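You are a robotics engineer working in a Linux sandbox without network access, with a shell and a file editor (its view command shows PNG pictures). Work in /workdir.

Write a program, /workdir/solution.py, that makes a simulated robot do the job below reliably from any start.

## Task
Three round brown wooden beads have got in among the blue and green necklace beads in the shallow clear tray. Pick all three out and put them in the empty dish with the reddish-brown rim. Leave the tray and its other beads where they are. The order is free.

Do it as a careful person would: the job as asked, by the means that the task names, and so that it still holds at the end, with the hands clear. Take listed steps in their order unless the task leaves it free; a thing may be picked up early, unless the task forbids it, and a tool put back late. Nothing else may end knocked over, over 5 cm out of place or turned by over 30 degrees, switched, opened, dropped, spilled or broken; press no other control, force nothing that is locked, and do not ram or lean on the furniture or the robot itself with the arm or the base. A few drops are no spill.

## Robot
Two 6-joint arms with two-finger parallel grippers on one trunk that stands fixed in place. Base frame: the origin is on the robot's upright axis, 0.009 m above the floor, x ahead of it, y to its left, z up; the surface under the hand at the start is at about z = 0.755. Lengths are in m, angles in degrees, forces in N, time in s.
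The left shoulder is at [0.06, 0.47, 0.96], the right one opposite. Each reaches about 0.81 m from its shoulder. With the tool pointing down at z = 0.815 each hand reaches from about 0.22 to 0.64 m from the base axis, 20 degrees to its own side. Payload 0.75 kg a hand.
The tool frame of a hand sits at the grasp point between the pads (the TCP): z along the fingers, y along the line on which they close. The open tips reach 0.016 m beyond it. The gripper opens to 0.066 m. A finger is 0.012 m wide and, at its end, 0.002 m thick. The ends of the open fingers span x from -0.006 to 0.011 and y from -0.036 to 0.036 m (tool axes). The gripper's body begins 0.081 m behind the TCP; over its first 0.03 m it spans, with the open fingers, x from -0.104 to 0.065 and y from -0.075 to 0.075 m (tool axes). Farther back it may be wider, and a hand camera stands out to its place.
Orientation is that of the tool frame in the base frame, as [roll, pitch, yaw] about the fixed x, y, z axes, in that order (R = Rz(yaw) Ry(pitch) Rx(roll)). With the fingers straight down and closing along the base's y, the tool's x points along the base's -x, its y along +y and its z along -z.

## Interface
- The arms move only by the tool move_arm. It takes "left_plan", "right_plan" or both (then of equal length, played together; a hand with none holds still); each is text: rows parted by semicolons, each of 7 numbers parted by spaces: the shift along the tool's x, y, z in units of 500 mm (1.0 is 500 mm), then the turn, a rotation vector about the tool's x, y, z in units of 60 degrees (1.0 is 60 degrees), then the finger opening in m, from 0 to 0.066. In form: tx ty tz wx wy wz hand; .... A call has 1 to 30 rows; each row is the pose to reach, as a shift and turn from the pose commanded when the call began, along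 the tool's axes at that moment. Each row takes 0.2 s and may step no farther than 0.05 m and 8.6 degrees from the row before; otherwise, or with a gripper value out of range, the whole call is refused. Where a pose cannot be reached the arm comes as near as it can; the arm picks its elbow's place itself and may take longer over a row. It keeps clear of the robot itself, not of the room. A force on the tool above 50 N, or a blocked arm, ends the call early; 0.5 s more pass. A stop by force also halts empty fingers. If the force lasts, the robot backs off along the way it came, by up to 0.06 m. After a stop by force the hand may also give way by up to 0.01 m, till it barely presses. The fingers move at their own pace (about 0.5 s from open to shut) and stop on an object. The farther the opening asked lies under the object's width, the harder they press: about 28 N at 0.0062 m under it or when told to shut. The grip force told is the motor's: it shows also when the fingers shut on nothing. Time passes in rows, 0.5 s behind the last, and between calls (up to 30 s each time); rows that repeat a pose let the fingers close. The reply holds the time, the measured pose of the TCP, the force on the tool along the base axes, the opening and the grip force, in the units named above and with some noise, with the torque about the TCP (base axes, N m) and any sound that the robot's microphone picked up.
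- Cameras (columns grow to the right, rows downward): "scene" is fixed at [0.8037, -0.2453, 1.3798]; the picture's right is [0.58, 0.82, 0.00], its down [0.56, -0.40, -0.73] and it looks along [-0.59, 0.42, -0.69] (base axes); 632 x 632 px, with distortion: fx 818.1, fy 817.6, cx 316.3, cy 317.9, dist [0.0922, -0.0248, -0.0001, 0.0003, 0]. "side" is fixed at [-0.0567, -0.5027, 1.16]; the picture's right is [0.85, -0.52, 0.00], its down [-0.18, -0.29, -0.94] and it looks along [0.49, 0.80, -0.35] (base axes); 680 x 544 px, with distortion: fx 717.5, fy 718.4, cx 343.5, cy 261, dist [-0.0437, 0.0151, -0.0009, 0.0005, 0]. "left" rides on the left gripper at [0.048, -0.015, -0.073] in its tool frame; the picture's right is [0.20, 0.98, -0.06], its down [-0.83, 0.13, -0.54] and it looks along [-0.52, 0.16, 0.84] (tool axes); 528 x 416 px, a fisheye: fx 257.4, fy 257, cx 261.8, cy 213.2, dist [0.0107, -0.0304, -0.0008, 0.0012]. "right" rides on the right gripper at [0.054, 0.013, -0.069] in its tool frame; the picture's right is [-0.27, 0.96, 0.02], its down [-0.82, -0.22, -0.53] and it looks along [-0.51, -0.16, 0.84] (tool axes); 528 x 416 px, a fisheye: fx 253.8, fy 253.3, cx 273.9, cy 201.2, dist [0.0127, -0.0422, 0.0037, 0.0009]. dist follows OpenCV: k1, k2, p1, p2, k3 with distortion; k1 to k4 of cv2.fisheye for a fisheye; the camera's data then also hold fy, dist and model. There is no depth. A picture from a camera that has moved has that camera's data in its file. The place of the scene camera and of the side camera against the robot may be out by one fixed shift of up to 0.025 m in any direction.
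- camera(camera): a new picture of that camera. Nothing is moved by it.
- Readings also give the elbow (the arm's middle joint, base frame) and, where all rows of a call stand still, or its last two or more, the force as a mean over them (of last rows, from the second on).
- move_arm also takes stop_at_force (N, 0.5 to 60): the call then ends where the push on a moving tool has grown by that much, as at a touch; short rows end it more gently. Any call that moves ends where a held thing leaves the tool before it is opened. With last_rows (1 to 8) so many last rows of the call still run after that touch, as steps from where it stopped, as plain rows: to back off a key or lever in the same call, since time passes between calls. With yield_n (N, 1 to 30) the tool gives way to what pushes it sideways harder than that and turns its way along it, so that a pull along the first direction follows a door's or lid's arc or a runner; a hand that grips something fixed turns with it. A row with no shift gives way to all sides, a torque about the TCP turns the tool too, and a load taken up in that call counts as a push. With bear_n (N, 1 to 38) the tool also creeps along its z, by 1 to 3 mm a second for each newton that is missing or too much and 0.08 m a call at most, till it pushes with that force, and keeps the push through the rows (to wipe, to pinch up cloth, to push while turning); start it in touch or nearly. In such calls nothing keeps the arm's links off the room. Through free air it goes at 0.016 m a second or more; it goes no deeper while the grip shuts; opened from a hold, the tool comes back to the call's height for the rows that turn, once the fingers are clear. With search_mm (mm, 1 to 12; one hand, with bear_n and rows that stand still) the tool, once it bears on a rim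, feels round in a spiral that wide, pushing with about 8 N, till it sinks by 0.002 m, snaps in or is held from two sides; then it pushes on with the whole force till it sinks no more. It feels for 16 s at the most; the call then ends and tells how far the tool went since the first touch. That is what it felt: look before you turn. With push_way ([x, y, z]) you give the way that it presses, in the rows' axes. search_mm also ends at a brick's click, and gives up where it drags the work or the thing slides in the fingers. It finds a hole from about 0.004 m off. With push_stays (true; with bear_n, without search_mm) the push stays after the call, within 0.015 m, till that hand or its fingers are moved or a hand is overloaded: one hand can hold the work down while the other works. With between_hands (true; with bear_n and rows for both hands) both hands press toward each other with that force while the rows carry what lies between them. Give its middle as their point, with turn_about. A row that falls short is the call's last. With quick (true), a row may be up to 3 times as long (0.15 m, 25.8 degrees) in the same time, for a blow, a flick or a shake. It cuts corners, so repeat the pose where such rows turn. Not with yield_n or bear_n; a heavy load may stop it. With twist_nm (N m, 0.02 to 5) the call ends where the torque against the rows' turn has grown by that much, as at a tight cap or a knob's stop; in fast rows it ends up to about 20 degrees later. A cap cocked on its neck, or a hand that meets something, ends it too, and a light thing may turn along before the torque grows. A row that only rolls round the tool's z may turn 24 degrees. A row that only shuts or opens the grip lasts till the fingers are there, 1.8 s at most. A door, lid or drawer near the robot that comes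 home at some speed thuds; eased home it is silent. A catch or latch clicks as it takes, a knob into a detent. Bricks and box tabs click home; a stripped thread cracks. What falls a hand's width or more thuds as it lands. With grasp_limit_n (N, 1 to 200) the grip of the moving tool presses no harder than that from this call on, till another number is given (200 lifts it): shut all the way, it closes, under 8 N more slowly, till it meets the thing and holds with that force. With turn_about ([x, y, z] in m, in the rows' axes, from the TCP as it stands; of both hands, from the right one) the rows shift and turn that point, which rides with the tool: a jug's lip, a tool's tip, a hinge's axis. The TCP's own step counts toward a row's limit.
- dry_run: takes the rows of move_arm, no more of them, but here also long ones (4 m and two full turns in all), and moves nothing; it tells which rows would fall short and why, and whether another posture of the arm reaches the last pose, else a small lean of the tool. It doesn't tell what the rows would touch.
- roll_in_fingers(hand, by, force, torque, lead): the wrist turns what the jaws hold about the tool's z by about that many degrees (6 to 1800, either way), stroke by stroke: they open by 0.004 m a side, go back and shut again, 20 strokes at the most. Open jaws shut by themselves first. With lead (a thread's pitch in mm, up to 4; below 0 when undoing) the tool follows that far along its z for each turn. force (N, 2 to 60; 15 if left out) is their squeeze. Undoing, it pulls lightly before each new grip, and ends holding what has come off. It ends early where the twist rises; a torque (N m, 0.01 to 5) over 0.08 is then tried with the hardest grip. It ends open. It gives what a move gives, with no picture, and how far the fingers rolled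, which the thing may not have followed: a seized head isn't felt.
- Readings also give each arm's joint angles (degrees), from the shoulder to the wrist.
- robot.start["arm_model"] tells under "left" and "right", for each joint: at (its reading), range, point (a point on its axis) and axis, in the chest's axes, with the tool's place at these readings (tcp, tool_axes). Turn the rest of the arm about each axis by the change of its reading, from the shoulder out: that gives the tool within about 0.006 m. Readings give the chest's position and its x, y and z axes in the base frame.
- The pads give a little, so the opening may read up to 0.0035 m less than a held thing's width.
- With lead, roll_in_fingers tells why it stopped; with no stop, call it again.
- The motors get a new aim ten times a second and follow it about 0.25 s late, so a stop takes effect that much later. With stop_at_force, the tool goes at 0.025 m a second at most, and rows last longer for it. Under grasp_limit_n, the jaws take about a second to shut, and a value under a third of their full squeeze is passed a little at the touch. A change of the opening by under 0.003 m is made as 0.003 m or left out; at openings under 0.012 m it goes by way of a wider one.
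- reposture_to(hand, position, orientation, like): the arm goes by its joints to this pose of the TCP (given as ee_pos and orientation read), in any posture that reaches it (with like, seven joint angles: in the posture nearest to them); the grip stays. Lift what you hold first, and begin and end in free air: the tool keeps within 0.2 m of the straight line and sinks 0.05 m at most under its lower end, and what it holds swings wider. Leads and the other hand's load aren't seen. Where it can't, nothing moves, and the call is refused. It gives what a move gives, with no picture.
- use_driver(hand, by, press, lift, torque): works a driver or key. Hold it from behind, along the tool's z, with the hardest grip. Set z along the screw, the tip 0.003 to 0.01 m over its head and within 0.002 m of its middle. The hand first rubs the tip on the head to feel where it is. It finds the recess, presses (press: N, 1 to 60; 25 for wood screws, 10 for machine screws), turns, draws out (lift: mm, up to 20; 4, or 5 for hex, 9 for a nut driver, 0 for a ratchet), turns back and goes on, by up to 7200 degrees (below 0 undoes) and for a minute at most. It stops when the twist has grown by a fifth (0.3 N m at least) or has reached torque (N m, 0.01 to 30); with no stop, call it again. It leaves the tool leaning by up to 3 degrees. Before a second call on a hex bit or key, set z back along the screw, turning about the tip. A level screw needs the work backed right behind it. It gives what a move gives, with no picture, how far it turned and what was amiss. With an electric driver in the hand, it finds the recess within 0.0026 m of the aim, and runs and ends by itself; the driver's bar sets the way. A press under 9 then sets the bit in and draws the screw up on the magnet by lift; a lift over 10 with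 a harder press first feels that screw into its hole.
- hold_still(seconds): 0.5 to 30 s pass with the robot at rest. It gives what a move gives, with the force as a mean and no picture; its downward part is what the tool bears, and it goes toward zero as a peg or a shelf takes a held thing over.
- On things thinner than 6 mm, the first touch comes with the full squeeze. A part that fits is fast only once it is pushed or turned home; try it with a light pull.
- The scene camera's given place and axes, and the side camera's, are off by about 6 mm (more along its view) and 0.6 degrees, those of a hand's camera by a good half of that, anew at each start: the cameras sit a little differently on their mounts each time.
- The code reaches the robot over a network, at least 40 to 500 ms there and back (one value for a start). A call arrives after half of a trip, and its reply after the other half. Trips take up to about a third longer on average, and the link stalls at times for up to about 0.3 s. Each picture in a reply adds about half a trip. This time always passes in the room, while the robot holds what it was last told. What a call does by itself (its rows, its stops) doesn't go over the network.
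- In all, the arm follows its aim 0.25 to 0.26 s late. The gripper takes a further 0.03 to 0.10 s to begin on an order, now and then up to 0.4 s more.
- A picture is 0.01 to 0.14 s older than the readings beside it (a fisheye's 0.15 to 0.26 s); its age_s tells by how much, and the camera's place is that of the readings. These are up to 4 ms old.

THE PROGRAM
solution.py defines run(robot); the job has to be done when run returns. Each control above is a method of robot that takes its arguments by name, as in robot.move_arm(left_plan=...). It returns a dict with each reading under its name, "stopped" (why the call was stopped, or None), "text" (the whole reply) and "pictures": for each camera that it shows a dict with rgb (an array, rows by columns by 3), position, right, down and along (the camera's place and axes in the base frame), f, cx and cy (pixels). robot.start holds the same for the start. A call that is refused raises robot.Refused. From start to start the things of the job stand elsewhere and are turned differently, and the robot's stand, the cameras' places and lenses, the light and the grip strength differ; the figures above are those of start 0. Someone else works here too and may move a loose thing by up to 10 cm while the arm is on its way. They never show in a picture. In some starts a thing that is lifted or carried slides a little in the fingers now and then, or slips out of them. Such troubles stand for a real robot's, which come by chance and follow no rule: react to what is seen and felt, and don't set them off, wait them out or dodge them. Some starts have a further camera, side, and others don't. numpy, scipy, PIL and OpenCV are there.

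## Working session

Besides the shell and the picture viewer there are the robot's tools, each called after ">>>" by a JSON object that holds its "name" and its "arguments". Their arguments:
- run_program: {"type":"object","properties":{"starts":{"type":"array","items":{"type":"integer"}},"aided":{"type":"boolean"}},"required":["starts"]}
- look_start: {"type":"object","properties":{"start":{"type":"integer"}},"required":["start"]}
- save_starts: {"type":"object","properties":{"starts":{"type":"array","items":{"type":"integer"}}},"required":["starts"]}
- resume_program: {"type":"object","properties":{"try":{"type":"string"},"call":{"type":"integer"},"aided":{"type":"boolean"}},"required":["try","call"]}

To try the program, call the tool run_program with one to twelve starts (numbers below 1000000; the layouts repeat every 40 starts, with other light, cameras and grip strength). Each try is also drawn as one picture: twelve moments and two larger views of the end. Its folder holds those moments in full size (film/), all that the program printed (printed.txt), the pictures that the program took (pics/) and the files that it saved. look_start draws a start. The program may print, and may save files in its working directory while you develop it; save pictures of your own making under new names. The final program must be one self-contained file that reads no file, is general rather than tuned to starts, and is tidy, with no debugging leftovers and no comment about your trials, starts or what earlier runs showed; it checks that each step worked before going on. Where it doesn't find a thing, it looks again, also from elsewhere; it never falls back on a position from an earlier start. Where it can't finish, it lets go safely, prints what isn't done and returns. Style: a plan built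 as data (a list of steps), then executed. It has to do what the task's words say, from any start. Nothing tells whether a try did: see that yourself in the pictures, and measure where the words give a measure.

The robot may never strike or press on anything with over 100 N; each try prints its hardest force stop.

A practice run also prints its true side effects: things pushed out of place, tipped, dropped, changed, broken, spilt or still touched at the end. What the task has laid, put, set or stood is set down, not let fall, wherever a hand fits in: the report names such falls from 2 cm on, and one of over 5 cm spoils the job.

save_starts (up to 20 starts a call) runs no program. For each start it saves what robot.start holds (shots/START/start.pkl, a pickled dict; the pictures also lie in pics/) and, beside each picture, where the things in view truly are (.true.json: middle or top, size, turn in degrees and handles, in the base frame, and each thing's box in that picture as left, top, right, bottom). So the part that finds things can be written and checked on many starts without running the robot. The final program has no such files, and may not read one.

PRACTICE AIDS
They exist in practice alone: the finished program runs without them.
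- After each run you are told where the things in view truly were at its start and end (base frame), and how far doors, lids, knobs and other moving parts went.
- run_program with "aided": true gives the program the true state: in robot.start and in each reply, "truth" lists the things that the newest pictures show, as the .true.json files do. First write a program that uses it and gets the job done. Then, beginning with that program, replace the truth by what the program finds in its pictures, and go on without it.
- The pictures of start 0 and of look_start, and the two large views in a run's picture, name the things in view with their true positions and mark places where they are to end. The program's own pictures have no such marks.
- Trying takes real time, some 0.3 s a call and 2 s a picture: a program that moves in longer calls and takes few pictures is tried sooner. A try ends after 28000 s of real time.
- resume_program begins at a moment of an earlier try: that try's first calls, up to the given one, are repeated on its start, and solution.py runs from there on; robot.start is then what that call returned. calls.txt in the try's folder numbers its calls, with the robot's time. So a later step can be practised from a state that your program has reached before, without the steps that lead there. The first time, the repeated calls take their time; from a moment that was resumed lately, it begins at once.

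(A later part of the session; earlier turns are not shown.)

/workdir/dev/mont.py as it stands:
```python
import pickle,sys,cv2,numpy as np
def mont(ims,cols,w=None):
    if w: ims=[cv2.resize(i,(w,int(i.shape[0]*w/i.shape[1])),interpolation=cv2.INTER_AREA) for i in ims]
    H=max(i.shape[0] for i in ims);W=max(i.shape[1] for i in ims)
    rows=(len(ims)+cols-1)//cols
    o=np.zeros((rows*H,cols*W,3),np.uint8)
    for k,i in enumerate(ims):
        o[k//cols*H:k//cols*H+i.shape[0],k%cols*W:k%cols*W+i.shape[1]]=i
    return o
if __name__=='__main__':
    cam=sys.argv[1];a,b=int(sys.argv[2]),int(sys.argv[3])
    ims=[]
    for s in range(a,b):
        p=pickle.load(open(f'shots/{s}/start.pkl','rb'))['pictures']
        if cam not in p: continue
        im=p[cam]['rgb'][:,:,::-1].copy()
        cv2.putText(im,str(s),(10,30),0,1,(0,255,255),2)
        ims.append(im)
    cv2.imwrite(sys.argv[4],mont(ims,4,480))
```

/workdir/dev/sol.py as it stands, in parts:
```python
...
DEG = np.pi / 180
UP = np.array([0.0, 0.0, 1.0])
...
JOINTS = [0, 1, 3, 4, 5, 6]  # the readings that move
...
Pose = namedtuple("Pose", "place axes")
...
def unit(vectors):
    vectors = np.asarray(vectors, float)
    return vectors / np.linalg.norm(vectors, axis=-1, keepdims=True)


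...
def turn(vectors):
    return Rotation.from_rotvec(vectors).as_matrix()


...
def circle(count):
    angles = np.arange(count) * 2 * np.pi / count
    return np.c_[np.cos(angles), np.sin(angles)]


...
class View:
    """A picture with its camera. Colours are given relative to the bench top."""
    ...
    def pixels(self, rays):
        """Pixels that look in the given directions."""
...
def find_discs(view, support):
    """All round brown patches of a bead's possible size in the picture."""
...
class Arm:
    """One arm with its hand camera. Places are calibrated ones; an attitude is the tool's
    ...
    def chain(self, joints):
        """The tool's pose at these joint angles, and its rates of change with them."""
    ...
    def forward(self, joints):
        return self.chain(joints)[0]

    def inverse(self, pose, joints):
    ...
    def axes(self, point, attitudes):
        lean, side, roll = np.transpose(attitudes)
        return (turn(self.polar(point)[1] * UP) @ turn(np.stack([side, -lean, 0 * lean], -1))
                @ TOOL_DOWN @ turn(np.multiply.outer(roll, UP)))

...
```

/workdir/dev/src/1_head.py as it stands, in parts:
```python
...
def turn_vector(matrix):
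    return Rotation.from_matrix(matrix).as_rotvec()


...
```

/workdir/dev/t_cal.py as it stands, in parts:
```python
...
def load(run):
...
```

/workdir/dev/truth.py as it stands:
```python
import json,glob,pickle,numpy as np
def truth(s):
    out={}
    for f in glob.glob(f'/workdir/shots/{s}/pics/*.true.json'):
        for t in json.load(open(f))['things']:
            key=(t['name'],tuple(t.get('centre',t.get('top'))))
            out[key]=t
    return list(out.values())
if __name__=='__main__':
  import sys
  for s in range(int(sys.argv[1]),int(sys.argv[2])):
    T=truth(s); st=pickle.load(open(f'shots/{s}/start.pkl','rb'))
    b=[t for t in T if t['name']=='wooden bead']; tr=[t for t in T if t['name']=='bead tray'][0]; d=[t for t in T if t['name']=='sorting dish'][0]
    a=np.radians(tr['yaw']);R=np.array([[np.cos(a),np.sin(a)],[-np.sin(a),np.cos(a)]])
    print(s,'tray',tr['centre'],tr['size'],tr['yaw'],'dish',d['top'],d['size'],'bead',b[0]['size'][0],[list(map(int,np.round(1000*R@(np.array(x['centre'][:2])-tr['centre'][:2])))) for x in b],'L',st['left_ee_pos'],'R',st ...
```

View /workdir/dev/a.png

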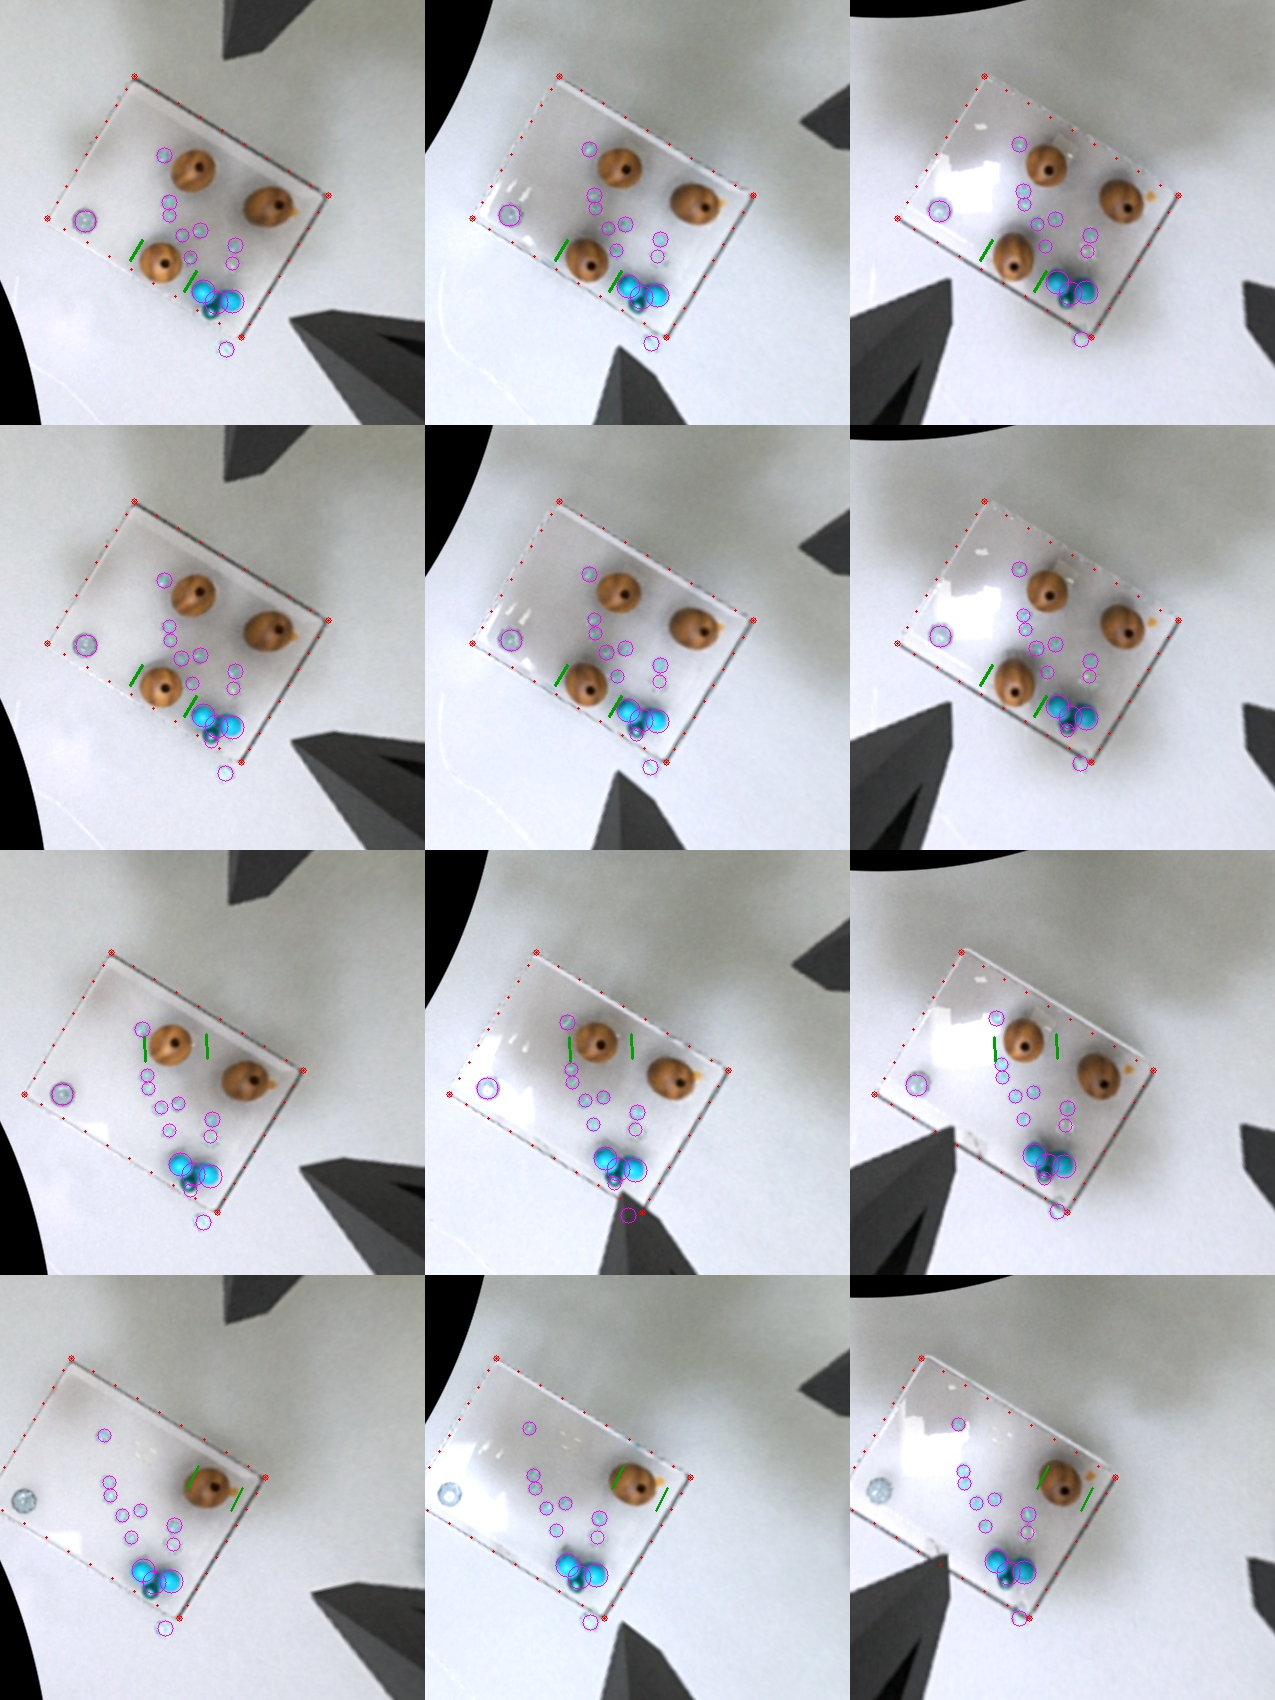

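View /workdir/runs/006_start0/film.png

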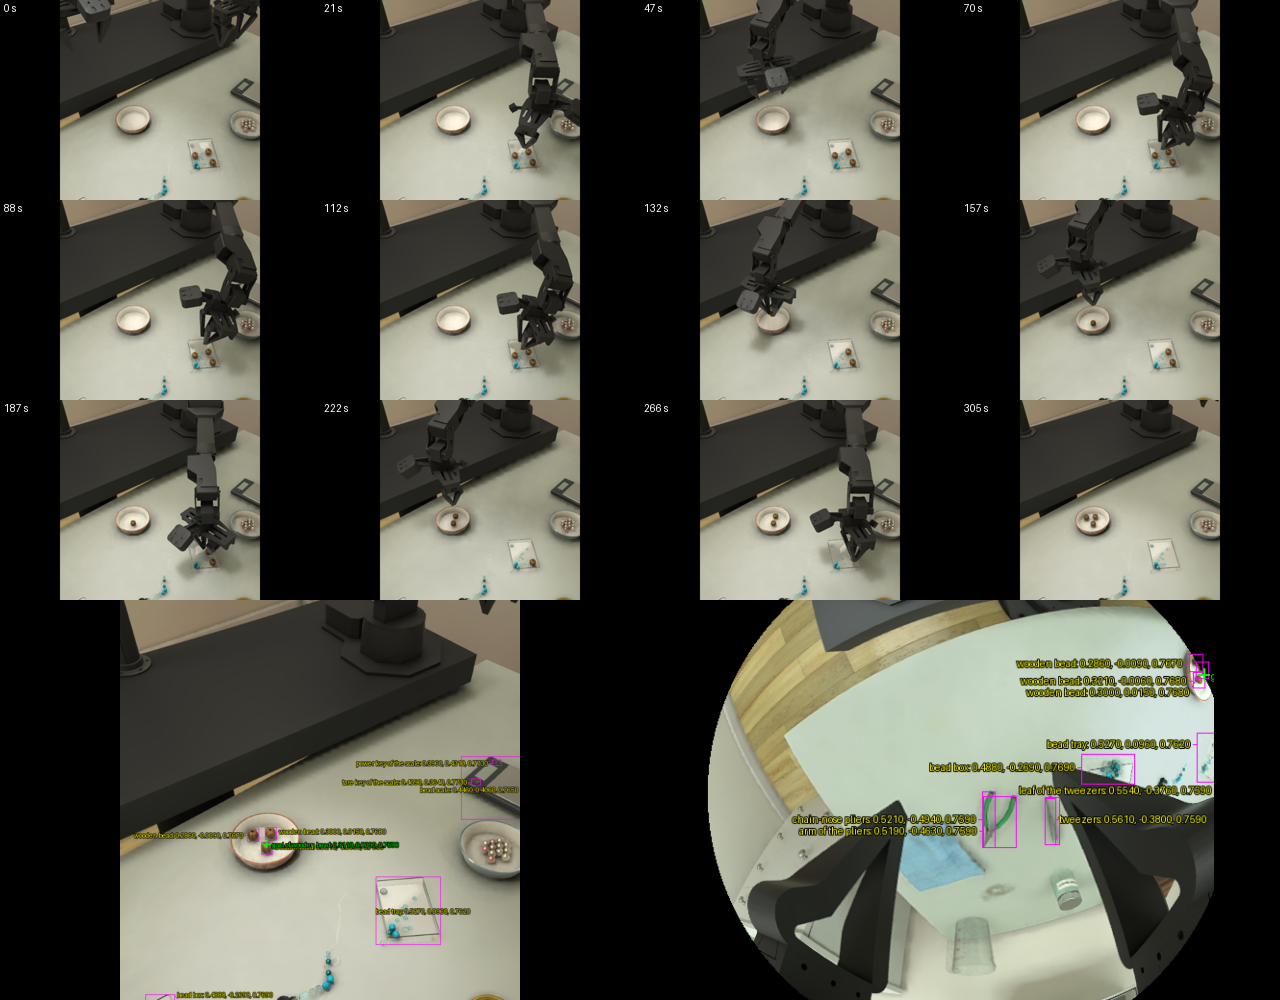

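```bash
cd /workdir/dev; cat > jl.py <<'EOF'
import pickle,types,sys
from sol import *
def joint_log(run):
    L=pickle.load(open(f'/workdir/runs/{run}/log.pkl','rb')); st=L[0][2]
    arms={h:Arm(types.SimpleNamespace(start=st),h) for h in ('left','right')}
    out=[]
    for i,(k,kw,r) in enumerate(L):
        if k=='move':
            h='left' if 'left_plan' in kw else 'right'; a=arms[h]
            rows=np.array([[float(v) for v in x.split()] for x in kw[h+'_plan'].split(';')]); o=a.forward(a.aim); aims=[]
            for row in rows:
                a.aim=a.inverse(Pose(o.place+o.axes@row[:3]*.5,o.axes@turn(row[3:6]*60*DEG)),a.aim); aims.append(a.aim)
            q=a.inverse(Pose(np.array(r[h+'_ee_pos']),Rotation.from_euler('xyz',r[h+'_orientation'],degrees=True).as_matrix()),np.radians(r[h+'_joint angles'])[JOINTS])
            out.append(dict(i=i,h=h,aims=np.array(aims),aim=a.aim,q=q,qc=None,gap=rows[-1,6],t=r['time_s'],f=np.array(r.get(h+'_mean force',r[h+'_contact_force'])),tq=np.array(r[h+'_ft_torque']),arm=a))
            if r['stopped']: a.aim=q
        elif k=='cam' and out and kw['camera']==out[-1]['h']:
            a=arms[kw['camera']]; v=View(r['pictures'][kw['camera']]); ax=v.axes@a.told_mount.axes.T
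            out[-1]['qc']=a.inverse(Pose(v.place-ax@a.told_mount.place,ax),out[-1]['q'])
    return out
if __name__=='__main__':
    np.set_printoptions(formatter={'float':lambda v:'%6.2f'%v},linewidth=250)
    o=joint_log(sys.argv[1]); lo,hi=int(sys.argv[2]),int(sys.argv[3])
    for p,c in zip(o,o[1:]):
        if not lo<=c['i']<=hi or p['h']!=c['h']: continue
        q0=p['q'] if p['qc'] is None else p['qc']; q1=c['q'] if c['qc'] is None else c['qc']
        print('%3d'%c['i'],'daim',(c['aim']-p['aim'])[:5]/DEG,'dq',(q1-q0)[:5]/DEG,'lead',(c['aim']-q1)/DEG,'creep',(q1-c['q'])[:5]/DEG)
EOF
python jl.py 006_start0 26 80
```

```text
 26 daim [  0.50   0.53  -2.56  -0.91   1.61] dq [  0.41   0.38  -2.15  -1.07   1.37] lead [ -0.04  -0.73   1.13   0.16  -1.04  -0.29] creep [  0.02   0.01   0.02  -0.02  -0.08]
 28 daim [  0.11  -3.22   2.23   0.90  -1.30] dq [ -0.02  -1.11   2.17   0.99  -1.21] lead [  0.09  -2.84   1.19   0.06  -1.13  -0.38] creep [ -0.03  -0.06   0.15   0.14  -0.11]
 30 daim [ -5.22   2.19   8.37  19.11  -6.47] dq [ -4.96  -0.31   8.75  18.86  -6.62] lead [ -0.16  -0.34   0.81   0.31  -0.98  -0.73] creep [ -0.02  -0.00   0.00   0.10   0.05]
 32 daim [  0.96   2.89  -3.31  -0.43  -0.39] dq [  0.61   2.67  -2.72  -0.01  -0.22] lead [  0.19  -0.12   0.21  -0.11  -1.15  -0.15] creep [ -0.02   0.01   0.08   0.10  -0.08]
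 34 daim [  0.35   1.17   0.53   0.49  -1.26] dq [  0.45   1.28   0.02  -0.02  -0.89] lead [  0.09  -0.23   0.72   0.40  -1.51  -0.48] creep [ -0.03  -0.01   0.07   0.12  -0.00]
 36 daim [  0.00   0.63  -2.14  -0.50   1.37] dq [  0.02   0.49  -1.70  -0.06   0.62] lead [  0.08  -0.10   0.29  -0.05  -0.76   0.19] creep [ -0.03  -0.05   0.09   0.11  -0.04]
 38 daim [ -0.01  -3.36   2.21   0.49  -1.31] dq [  0.01  -0.60   1.29   0.33  -0.77] lead [  0.06  -2.85   1.21   0.12  -1.30  -0.26] creep [ -0.03  -0.01   0.06   0.06  -0.07]
 40 daim [ -0.38  -0.35   1.14   0.09  -0.68] dq [ -0.25  -0.55   1.52  -0.01  -1.09] lead [ -0.07  -2.65   0.82   0.22  -0.89  -0.19] creep [ -0.03   0.04  -0.12   0.13   0.15]
 42 daim [  0.42  -0.00  -0.68  -0.35   0.27] dq [  0.16   0.04  -0.71  -0.04   0.42] lead [  0.19  -2.70   0.86  -0.09  -1.04  -0.18] creep [ -0.00  -0.08   0.21   0.08  -0.17]
 44 daim [ -0.08  -0.29   1.78   0.43  -1.09] dq [  0.05  -0.20   1.73  -0.00  -1.33] lead [  0.06  -2.78   0.91   0.34  -0.81  -0.72] creep [ -0.03  -0.06   0.17   0.17  -0.11]
 46 daim [ -1.79  -5.37   0.99  -0.69   4.91] dq [ -1.58  -5.50   1.69  -0.22   4.57] lead [ -0.14  -2.65   0.21  -0.13  -0.47   0.16] creep [  0.00   0.00   0.00   0.00   0.00]
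 47 daim [  5.64   3.27 -13.70 -19.26  11.14] dq [  5.35   1.48 -15.18 -19.32  12.15] lead [  0.14  -0.85   1.70  -0.08  -1.48   0.38] creep [ -0.00   0.12  -0.26  -0.01   0.14]
 49 daim [ -0.51   1.87   5.21   0.52  -6.85] dq [ -0.27   1.67   5.81   0.39  -7.34] lead [ -0.10  -0.66   1.09   0.06  -1.00   0.07] creep [  0.01   0.10  -0.15   0.01   0.13]
 51 daim [  0.50   0.75  -2.94  -0.73   1.87] dq [  0.36   0.19  -1.78  -0.65   1.14] lead [  0.04  -0.09  -0.07  -0.01  -0.27  -0.05] creep [ -0.01  -0.16   0.37   0.09  -0.27]
 53 daim [  0.15  -2.85   1.47   0.67  -0.81] dq [  0.09  -0.08   0.02   0.56   0.38] lead [  0.11  -2.86   1.38   0.10  -1.46  -0.28] creep [ -0.02   0.06  -0.15   0.07   0.06]
 55 daim [ -5.24   1.60   9.60  19.31  -7.45] dq [ -4.97  -1.25  10.30  19.22  -8.18] lead [ -0.17  -0.01   0.68   0.18  -0.73  -0.36] creep [ -0.02   0.00   0.02   0.09   0.02]
 57 daim [  0.93   2.26  -1.67   0.07  -1.35] dq [  0.68   2.63  -1.74  -0.01  -0.59] lead [  0.08  -0.37   0.74   0.26  -1.49  -0.09] creep [ -0.06  -0.10   0.24   0.19  -0.10]
 59 daim [  0.30   1.48  -1.17   0.01  -0.39] dq [  0.25   1.18  -0.63  -0.02  -0.61] lead [  0.13  -0.07   0.21   0.29  -1.26   0.04] creep [ -0.05  -0.14   0.33   0.14  -0.18]
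 61 daim [  0.32   1.20  -0.87   0.01  -0.41] dq [  0.36   1.50  -1.44  -0.04  -0.23] lead [  0.09  -0.37   0.78   0.33  -1.44  -0.06] creep [ -0.01  -0.02   0.09   0.10  -0.04]
 63 daim [  0.15   0.43   0.78   0.05  -0.63] dq [  0.17  -0.09   1.06   0.02  -1.32] lead [  0.07   0.14   0.50   0.37  -0.75  -0.47] creep [ -0.05  -0.11   0.22   0.12  -0.10]
 65 daim [  0.00   0.00   0.00   0.00   0.00] dq [  0.03   0.30  -0.17   0.12   0.05] lead [  0.04  -0.16   0.67   0.25  -0.80  -0.21] creep [  0.00   0.00   0.00   0.00   0.00]
 66 daim [  0.00  -4.43  -1.05  -0.63   2.45] dq [  0.04  -1.40  -1.58  -0.76   2.66] lead [ -0.00  -3.18   1.21   0.38  -1.01   0.06] creep [  0.00   0.00   0.00   0.00   0.00]
 67 daim [  6.25   1.49  -3.69 -18.84   4.43] dq [  6.03  -1.09  -2.91 -18.51   4.19] lead [  0.22  -0.60   0.43   0.06  -0.77   0.45] creep [  0.00   0.00   0.00   0.00   0.00]
 68 daim [ 20.05 -15.25  24.67  -0.25  -6.45] dq [ 20.12 -13.55  24.81  -0.48  -6.49] lead [  0.16  -2.30   0.30   0.29  -0.73   0.30] creep [  0.04  -0.07   0.14  -0.02  -0.15]
 70 daim [ -0.33   6.24   0.11   0.64  -3.49] dq [ -0.11   3.75   0.75   0.55  -3.19] lead [ -0.06   0.18  -0.33   0.38  -1.04  -0.16] creep [  0.00   0.00   0.00   0.00   0.00]
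 71 daim [  0.00   0.23   0.32   0.00  -0.28] dq [ -0.06   0.17  -0.24   0.03  -0.42] lead [ -0.00   0.25   0.23   0.36  -0.90  -0.11] creep [  0.00   0.00   0.00   0.00   0.00]
 72 daim [  0.00   0.24   0.05   0.00  -0.28] dq [ -0.01   0.09   0.23   0.02  -0.72] lead [  0.01   0.40   0.04   0.34  -0.46  -0.10] creep [  0.00   0.00   0.00   0.00   0.00]
 73 daim [ -0.00   0.24   0.04   0.00  -0.28] dq [  0.00   0.19  -0.03  -0.01  -0.06] lead [  0.01   0.44   0.11   0.35  -0.68  -0.10] creep [  0.00   0.00   0.00   0.00   0.00]
 74 daim [  0.00   0.24   0.04   0.00  -0.28] dq [ -0.02  -0.03   0.04   0.02  -0.40] lead [  0.03   0.72   0.12   0.32  -0.55  -0.09] creep [  0.00   0.00   0.00   0.00   0.00]
 75 daim [ -0.00   0.24   0.04   0.00  -0.28] dq [  0.01   0.08  -0.14   0.00   0.06] lead [  0.02   0.88   0.29   0.33  -0.89  -0.09] creep [  0.00   0.00   0.00   0.00   0.00]
 76 daim [  0.00   0.00   0.00   0.00   0.00] dq [  0.02   0.54   0.07  -0.03  -0.12] lead [  0.00   0.34   0.22   0.36  -0.77  -0.13] creep [  0.00   0.00   0.00   0.00   0.00]
 77 daim [ -0.04  -7.75  -3.00  -0.26   8.04] dq [ -0.02  -4.85  -2.69   0.14   7.65] lead [ -0.02  -2.57  -0.09  -0.04  -0.39   0.25] creep [  0.00   0.00   0.00   0.00   0.00]
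 78 daim [  0.89  -6.51   3.74  -0.61   3.29] dq [  0.82  -6.78   3.17  -0.87   3.28] lead [  0.05  -2.30   0.48   0.22  -0.38   0.07] creep [ -0.00  -0.01  -0.02   0.04   0.04]
 80 daim [  0.40   2.76  -0.80   0.76  -0.05] dq [  0.36   0.55  -0.57   0.45   0.16] lead [  0.09  -0.09   0.24   0.53  -0.59  -0.43] creep [  0.01  -0.09   0.18   0.06  -0.18]
```

```bash
cd /workdir/dev; cat > t_j2.py <<'EOF'
from jl import *
np.set_printoptions(formatter={'float':lambda v:'%6.2f'%v},linewidth=250)
L=pickle.load(open('/workdir/runs/006_start0/log.pkl','rb'))
o=joint_log('006_start0')
for p,c in zip(o,o[1:]):
    if not 26<=c['i']<=80: continue
    a=c['arm']; r=L[c['i']][2]; qr=np.radians(r['left_joint angles'])[JOINTS]
    A,B=a.forward(c['aim']),a.forward(c['q']); Jm=a.chain(c['q'])[1]
    tau=Jm.T@np.r_[c['f'],c['tq']]
    print('%3d'%c['i'],'n%2d'%len(c['aims']),'el %.1f'%(qr[2]/DEG),'read-ik',(qr-c['q'])/DEG,'dpos',(A.place-B.place)*1e3,'drot',turn_vector(B.axes.T@A.axes)/DEG,'tau',tau)
EOF
python t_j2.py
```

```text
 26 n15 el 32.1 read-ik [  0.02  -0.02   0.12  -0.03  -0.03   0.04] dpos [  0.61  -0.90   1.55] drot [  0.10  -0.69   0.24] tau [ -0.25   3.17   5.15  -0.08   4.47   0.01]
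 28 n15 el 33.8 read-ik [ -0.00   0.03  -0.23   0.03   0.15   0.07] dpos [  2.62  -3.91  23.53] drot [ -2.10  -1.85   0.39] tau [ -0.05  -1.80  -5.65  -0.03  -5.95   0.02]
 30 n12 el 42.8 read-ik [ -0.04  -0.02  -0.13  -0.07   0.12   0.04] dpos [  1.14   0.23  -0.25] drot [ -0.57  -0.30   0.34] tau [  1.42   1.20   3.86  -0.06   3.47  -0.01]
 32 n 5 el 40.2 read-ik [  0.05   0.03   0.07  -0.05   0.01   0.10] dpos [  1.81  -2.92  -0.21] drot [ -1.01   0.09   0.27] tau [  1.37   2.85   6.54  -0.21   6.14  -0.03]
 34 n 5 el 40.0 read-ik [ -0.01   0.03  -0.15  -0.01   0.09  -0.06] dpos [  0.97  -2.90  -0.99] drot [ -1.00  -0.38   0.34] tau [  1.32   2.84   6.38  -0.25   5.92   0.03]
 36 n 4 el 38.4 read-ik [ -0.02  -0.00  -0.04  -0.07   0.04   0.05] dpos [  0.92  -1.27  -0.32] drot [ -0.56  -0.01  -0.21] tau [  1.95   3.78   7.13  -0.09   6.08   0.02]
 38 n 4 el 39.7 read-ik [ -0.03   0.04  -0.06  -0.05  -0.03   0.02] dpos [  5.52  -4.50  23.78] drot [ -2.89  -0.09   0.75] tau [ -2.12  -2.29  -7.10   0.22  -6.78   0.07]
 40 n 4 el 41.4 read-ik [  0.02  -0.05  -0.06   0.03   0.08  -0.01] dpos [  5.79  -3.81  24.15] drot [ -2.62  -0.28   0.62] tau [ -1.89  -1.96  -6.87   0.18  -6.50   0.01]
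 42 n 4 el 40.6 read-ik [ -0.01  -0.12   0.18  -0.08  -0.16   0.00] dpos [  4.80  -5.26  23.78] drot [ -2.79   0.06   0.92] tau [  0.03   4.74   3.40  -0.48   1.01  -0.03]
 44 n 4 el 42.3 read-ik [  0.01  -0.09   0.11   0.02  -0.07  -0.02] dpos [  4.36  -5.04  24.65] drot [ -2.62  -0.45   1.26] tau [ -2.42  -1.93  -7.02  -0.03  -6.62   0.03]
 46 n 9 el 44.0 read-ik [  0.02  -0.03  -0.05  -0.04   0.07   0.07] dpos [  6.34  -1.67  26.18] drot [ -2.83   0.22   0.46] tau [ -0.14   3.10   0.02  -0.13  -1.92   0.03]
 47 n22 el 28.7 read-ik [  0.06   0.21  -0.43  -0.03   0.26  -0.02] dpos [  0.05  -1.52   0.13] drot [ -0.11  -0.64  -0.23] tau [ -0.36   1.44   3.10  -0.13   3.20  -0.02]
 49 n15 el 34.7 read-ik [ -0.05   0.02  -0.13   0.01   0.18  -0.05] dpos [  0.82   0.24   0.84] drot [  0.39  -0.27  -0.14] tau [ -0.07  -0.76   0.61   0.04   1.13   0.01]
 51 n15 el 32.7 read-ik [ -0.03  -0.03   0.16   0.04  -0.06  -0.01] dpos [  0.61  -1.29   1.16] drot [  0.05  -0.50   0.08] tau [ -0.12   1.87   3.68  -0.07   3.41   0.03]
 53 n15 el 32.8 read-ik [ -0.03   0.08  -0.27  -0.03   0.20  -0.04] dpos [  3.20  -4.46  23.16] drot [ -2.24  -1.93   0.38] tau [ -0.44   3.62   1.96  -0.01   0.03   0.01]
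 55 n12 el 43.2 read-ik [  0.04  -0.03  -0.01  -0.03   0.03   0.00] dpos [  0.43   1.26  -3.31] drot [ -0.12  -0.19  -0.08] tau [  0.39  -2.26  -0.84   0.27   0.38   0.06]
 57 n 5 el 41.4 read-ik [  0.02  -0.07   0.15   0.08  -0.00   0.02] dpos [  1.41  -2.45   0.43] drot [ -1.13  -0.30  -0.05] tau [  1.39   2.97   6.63  -0.28   6.08  -0.03]
 59 n 4 el 40.6 read-ik [ -0.03  -0.08   0.08   0.05  -0.07  -0.05] dpos [  1.63  -3.27  -0.02] drot [ -1.12  -0.30  -0.05] tau [  1.43   2.92   6.52  -0.26   6.04  -0.02]
 61 n 4 el 39.3 read-ik [  0.06  -0.07  -0.02  -0.06  -0.00  -0.00] dpos [  1.02  -2.81   0.19] drot [ -1.03  -0.30  -0.04] tau [  1.47   2.95   6.57  -0.24   6.15  -0.06]
 63 n 4 el 40.3 read-ik [  0.05  -0.07   0.05  -0.06  -0.04   0.08] dpos [ -1.17  -0.96  -3.57] drot [ -0.15  -0.38   0.19] tau [ -0.62  -3.67  -2.87   0.27  -1.03   0.01]
 65 n 2 el 40.4 read-ik [  0.06  -0.06   0.10   0.01   0.00   0.01] dpos [ -0.37  -0.86  -1.57] drot [ -0.31  -0.17   0.01] tau [ -0.55  -3.42  -2.45   0.21  -0.65   0.05]
 66 n 7 el 38.9 read-ik [  0.03  -0.05   0.18  -0.03  -0.05   0.02] dpos [  5.00  -4.66  27.71] drot [ -2.92  -0.36   0.42] tau [ -0.85   2.21  -1.20  -0.20  -2.91  -0.01]
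 67 n 7 el 36.0 read-ik [ -0.00  -0.06   0.20  -0.02  -0.14  -0.01] dpos [  0.13  -3.48   4.10] drot [ -0.92  -0.18  -0.24] tau [ -0.31   4.36   6.34   0.00   4.89  -0.03]
 68 n22 el 60.5 read-ik [  0.02  -0.08   0.03  -0.05  -0.01  -0.02] dpos [  0.50  -6.73  20.38] drot [  0.12  -2.83  -0.26] tau [ -0.23   2.11  -0.72   0.01  -1.89   0.02]
 70 n 9 el 61.2 read-ik [ -0.01   0.03  -0.16   0.01   0.04  -0.05] dpos [  1.75  -4.60  -0.29] drot [  0.30  -1.20  -0.04] tau [  0.25   1.46   5.34   0.04   4.28  -0.01]
 71 n 4 el 61.3 read-ik [ -0.05  -0.04   0.19  -0.01  -0.14   0.01] dpos [ -0.48  -1.48  -3.55] drot [  0.31  -0.44  -0.02] tau [  0.37  -1.38   0.49   0.05   1.31  -0.01]
 72 n 4 el 61.3 read-ik [ -0.04  -0.02  -0.05  -0.03   0.08   0.02] dpos [ -1.01  -0.66  -4.05] drot [  0.32  -0.03  -0.01] tau [ -0.03  -3.16  -2.33  -0.09  -0.40   0.01]
 73 n 4 el 61.3 read-ik [ -0.04  -0.02  -0.02  -0.03   0.04   0.01] dpos [ -0.93  -0.84  -4.83] drot [  0.32  -0.14  -0.01] tau [  0.17  -3.20  -1.32  -0.07   0.53  -0.02]
 74 n 4 el 61.3 read-ik [ -0.02   0.02  -0.06  -0.05   0.05   0.03] dpos [ -1.65   0.29  -7.42] drot [  0.32   0.26   0.00] tau [  0.13  -5.80  -4.51  -0.06  -1.11  -0.02]
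 75 n 4 el 61.3 read-ik [ -0.03  -0.06   0.08  -0.05  -0.11   0.03] dpos [ -1.78   0.63  -9.81] drot [  0.32   0.26   0.01] tau [  0.27  -4.71  -1.76   0.04   0.83   0.01]
 76 n 2 el 61.3 read-ik [ -0.04  -0.00   0.01  -0.02   0.01  -0.01] dpos [ -0.88  -0.87  -4.31] drot [  0.32  -0.24  -0.00] tau [  0.05  -3.03  -1.51   0.08   0.15   0.01]
 77 n10 el 58.5 read-ik [ -0.03   0.05  -0.10   0.04   0.16   0.08] dpos [  3.61  -5.90  24.94] drot [ -0.21  -3.03  -0.30] tau [  0.17   4.64   2.44   0.13  -0.26   0.04]
 78 n13 el 61.7 read-ik [ -0.06   0.01  -0.09   0.06   0.11   0.00] dpos [ -0.30  -2.32  18.98] drot [  1.66  -1.46  -0.15] tau [ -0.02  -0.99  -6.24  -0.04  -5.27  -0.02]
 80 n24 el 61.1 read-ik [ -0.01  -0.01   0.08   0.02  -0.06   0.05] dpos [ -2.14  -2.20  -0.54] drot [ -0.01  -0.78   0.42] tau [ -0.24  -0.47   0.74  -0.18   0.77  -0.02]
```

```bash
cd /workdir/dev; cat > show.py <<'EOF'
import pickle,sys
from sol import *
from mont import mont
run=sys.argv[1]; lo,hi=int(sys.argv[2]),int(sys.argv[3]); crop=len(sys.argv)>4
L=pickle.load(open(f'/workdir/runs/{run}/log.pkl','rb')); ims=[]
for i,(k,kw,r) in enumerate(L):
    if k=='cam' and lo<=i<=hi:
        p=r['pictures'][kw['camera']]; v=View(p); im=p['rgb'][:,:,::-1].copy(); z=2 if crop else 1
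        im=cv2.resize(im,None,fx=z,fy=z,interpolation=cv2.INTER_CUBIC)
        for d in find_discs(v,.35):
            a=unit(np.cross(d.ray,UP));b=np.cross(d.ray,a)
            for q in v.pixels(d.ray+np.tan(d.angle)*circle(24)@np.array([a,b])): cv2.circle(im,tuple(np.int32(np.round(((q+.5)*z-.5)*8)).tolist()),6,(0,255,0) if d.support>.55 else (0,0,255),-1,cv2.LINE_AA,3)
        if crop and kw['camera'] in('left','right'): im=im[200:600,330:730].copy()
        cv2.putText(im,str(i),(5,20),0,.6,(0,0,255),2); ims.append(im)
cv2.imwrite('/workdir/dev/a.png',mont(ims,4,None if crop else 440))
EOF
python show.py 006_start0 31 64 crop
```

```text
(no output)
```

View /workdir/dev/a.png

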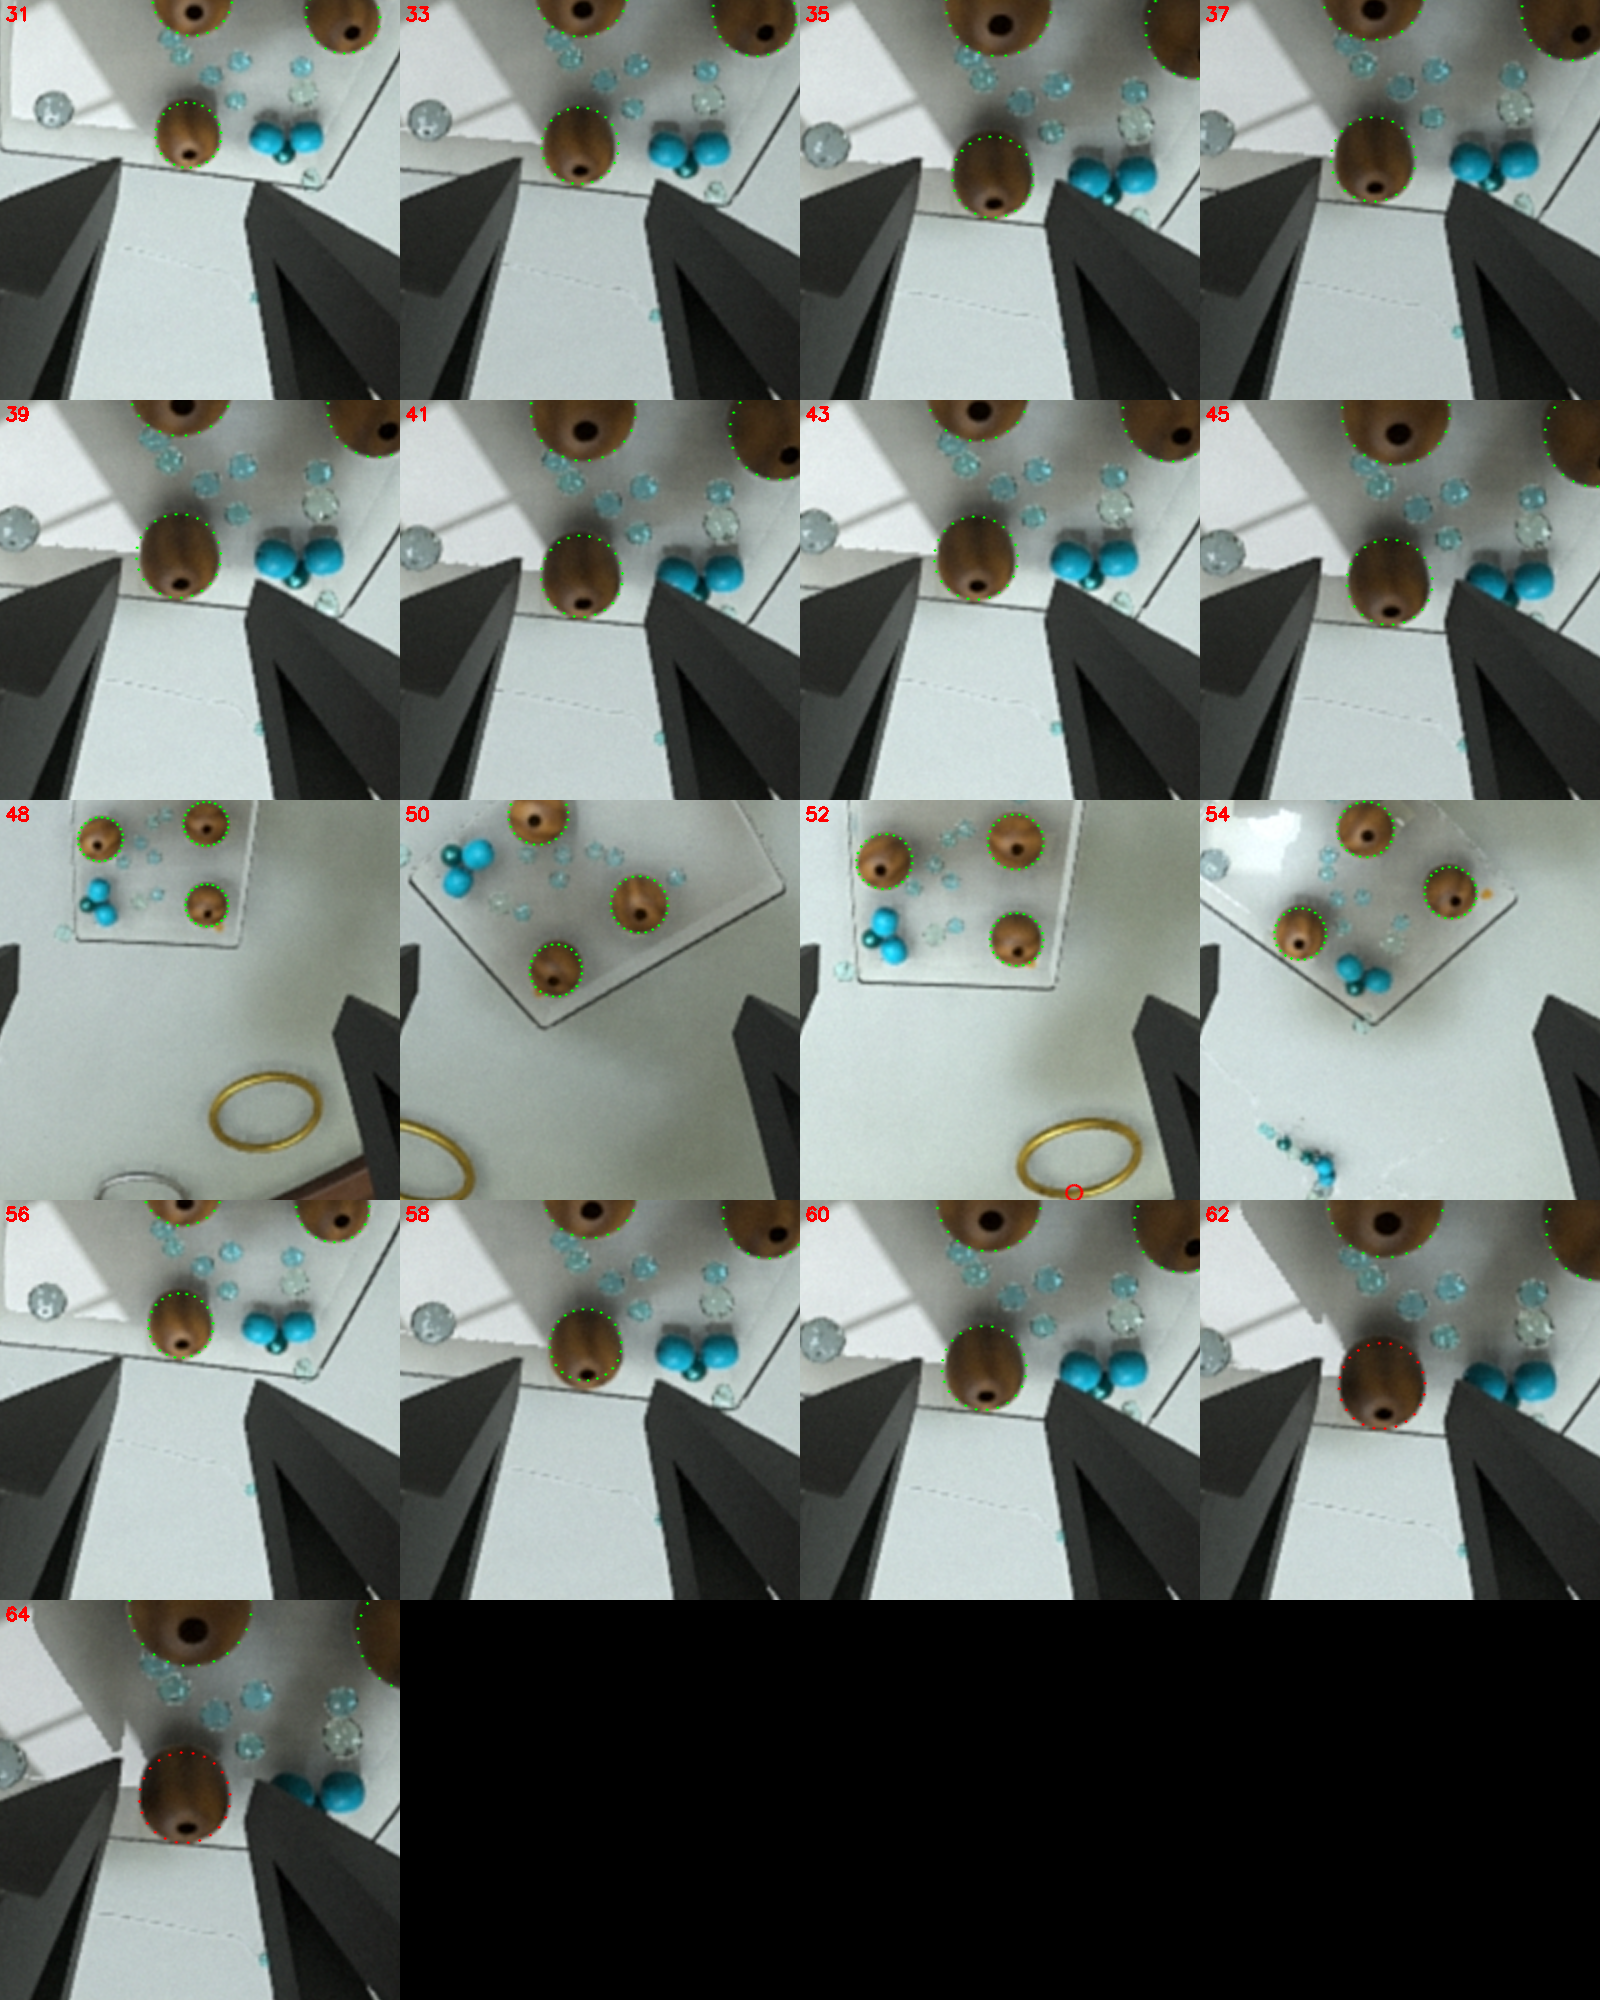

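```bash
cd /workdir/dev; cat > t_tall.py <<'EOF'
import numpy as np
from truth import truth
for s in range(40):
    T=truth(s); tr=[t for t in T if t['name']=='bead tray'][0]; d=[t for t in T if t['name']=='sorting dish'][0]
    a=np.array(tr['centre'][:2]);b=np.array(d['top'][:2]); z=tr['centre'][2]-tr['size'][2]/2
    out=[]
    for t in T:
        if 'centre' not in t or t['name'] in('bead tray','wooden bead','sorting dish'): continue
        c=np.array(t['centre']); h=c[2]+t['size'][2]/2-z; r=max(t['size'][:2])/2
        u=np.clip((c[:2]-a)@(b-a)/((b-a)@(b-a)),0,1); ds=np.linalg.norm(c[:2]-a-u*(b-a))-r
        sh=min(np.linalg.norm(c[:2]-[.06,y]) for y in(.47,-.47))-r
        if (h>.02 and ds<.04) or (h>.045 and ds<.17) or (h>.14 and sh<.5): out.append('%s(%.2f,%.2f) h%.0f d%.0f sh%.0f'%(t['name'][:14],c[0],c[1],h*100,ds*100,sh*100))
    print(s,'; '.join(out))
EOF
python t_tall.py
```

```text
Traceback (most recent call last):
  File "/workdir/dev/t_tall.py", line 9, in <module>
    c=np.array(t['centre']); h=c[2]+t['size'][2]/2-z; r=max(t['size'][:2])/2
                                    ~^^^^^^^^
KeyError: 'size'
```

```bash
cd /workdir/dev; sed -i "s/if 'centre' not in t or/if 'size' not in t or 'centre' not in t or/" t_tall.py; python t_tall.py | cut -c1-260
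```

```text
0 
1 
2 
3 
4 
5 
6 
7 
8 
9 
10 
11 
12 
13 
14 
15 
16 
17 
18 
19 
20 
21 
22 
23 
24 
25 
26 
27 
28 
29 
30 
31 
32 
33 
34 
35 
36 
37 
38 
39 
```

```bash
cd /workdir/dev; python - <<'EOF'
import numpy as np
from truth import truth
print([t for t in truth(0) if 'size' not in t][:2])
for s in range(40):
    T=truth(s); tr=[t for t in T if t['name']=='bead tray'][0]; d=[t for t in T if t['name']=='sorting dish'][0]
    a=np.array(tr['centre'][:2]);b=np.array(d['top'][:2]); z=tr['centre'][2]-tr['size'][2]/2
    out=[]
    for t in T:
        if 'centre' not in t or t['name'] in('bead tray','wooden bead','sorting dish'): continue
        c=np.array(t['centre']); h=(c[2]-z)
        u=np.clip((c[:2]-a)@(b-a)/((b-a)@(b-a)),0,1); ds=np.linalg.norm(c[:2]-a-u*(b-a))
        sh=min(np.linalg.norm(c[:2]-[.06,y]) for y in(.47,-.47))
        if (h>.01 and ds<.11) or (h>.025 and ds<.25) or (h>.06 and sh<.55): out.append('%s(%.2f,%.2f) mid%.0f d%.0f sh%.0f'%(t['name'][:14],c[0],c[1],h*100,ds*100,sh*100))
    print(s,'; '.join(out)[:250])
EOF
```

```text
[{'name': 'tare key of the scale', 'centre': [0.409, 0.364, 0.773], 'handles': [[0.409, 0.364, 0.774]], 'moves': 'slides', 'axis': [0.0, 0.0, -1.0], 'now': -0.0, 'shut_open': [0.0, 0.001], 'box': [313, 134, 326, 147]}]
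0 
1 
2 
3 
4 
5 
6 
7 
8 
9 
10 
11 
12 
13 
14 
15 
16 
17 
18 
19 
20 
21 
22 
23 
24 
25 
26 
27 
28 
29 
30 
31 
32 
33 
34 
35 
36 
37 
38 
39 
```

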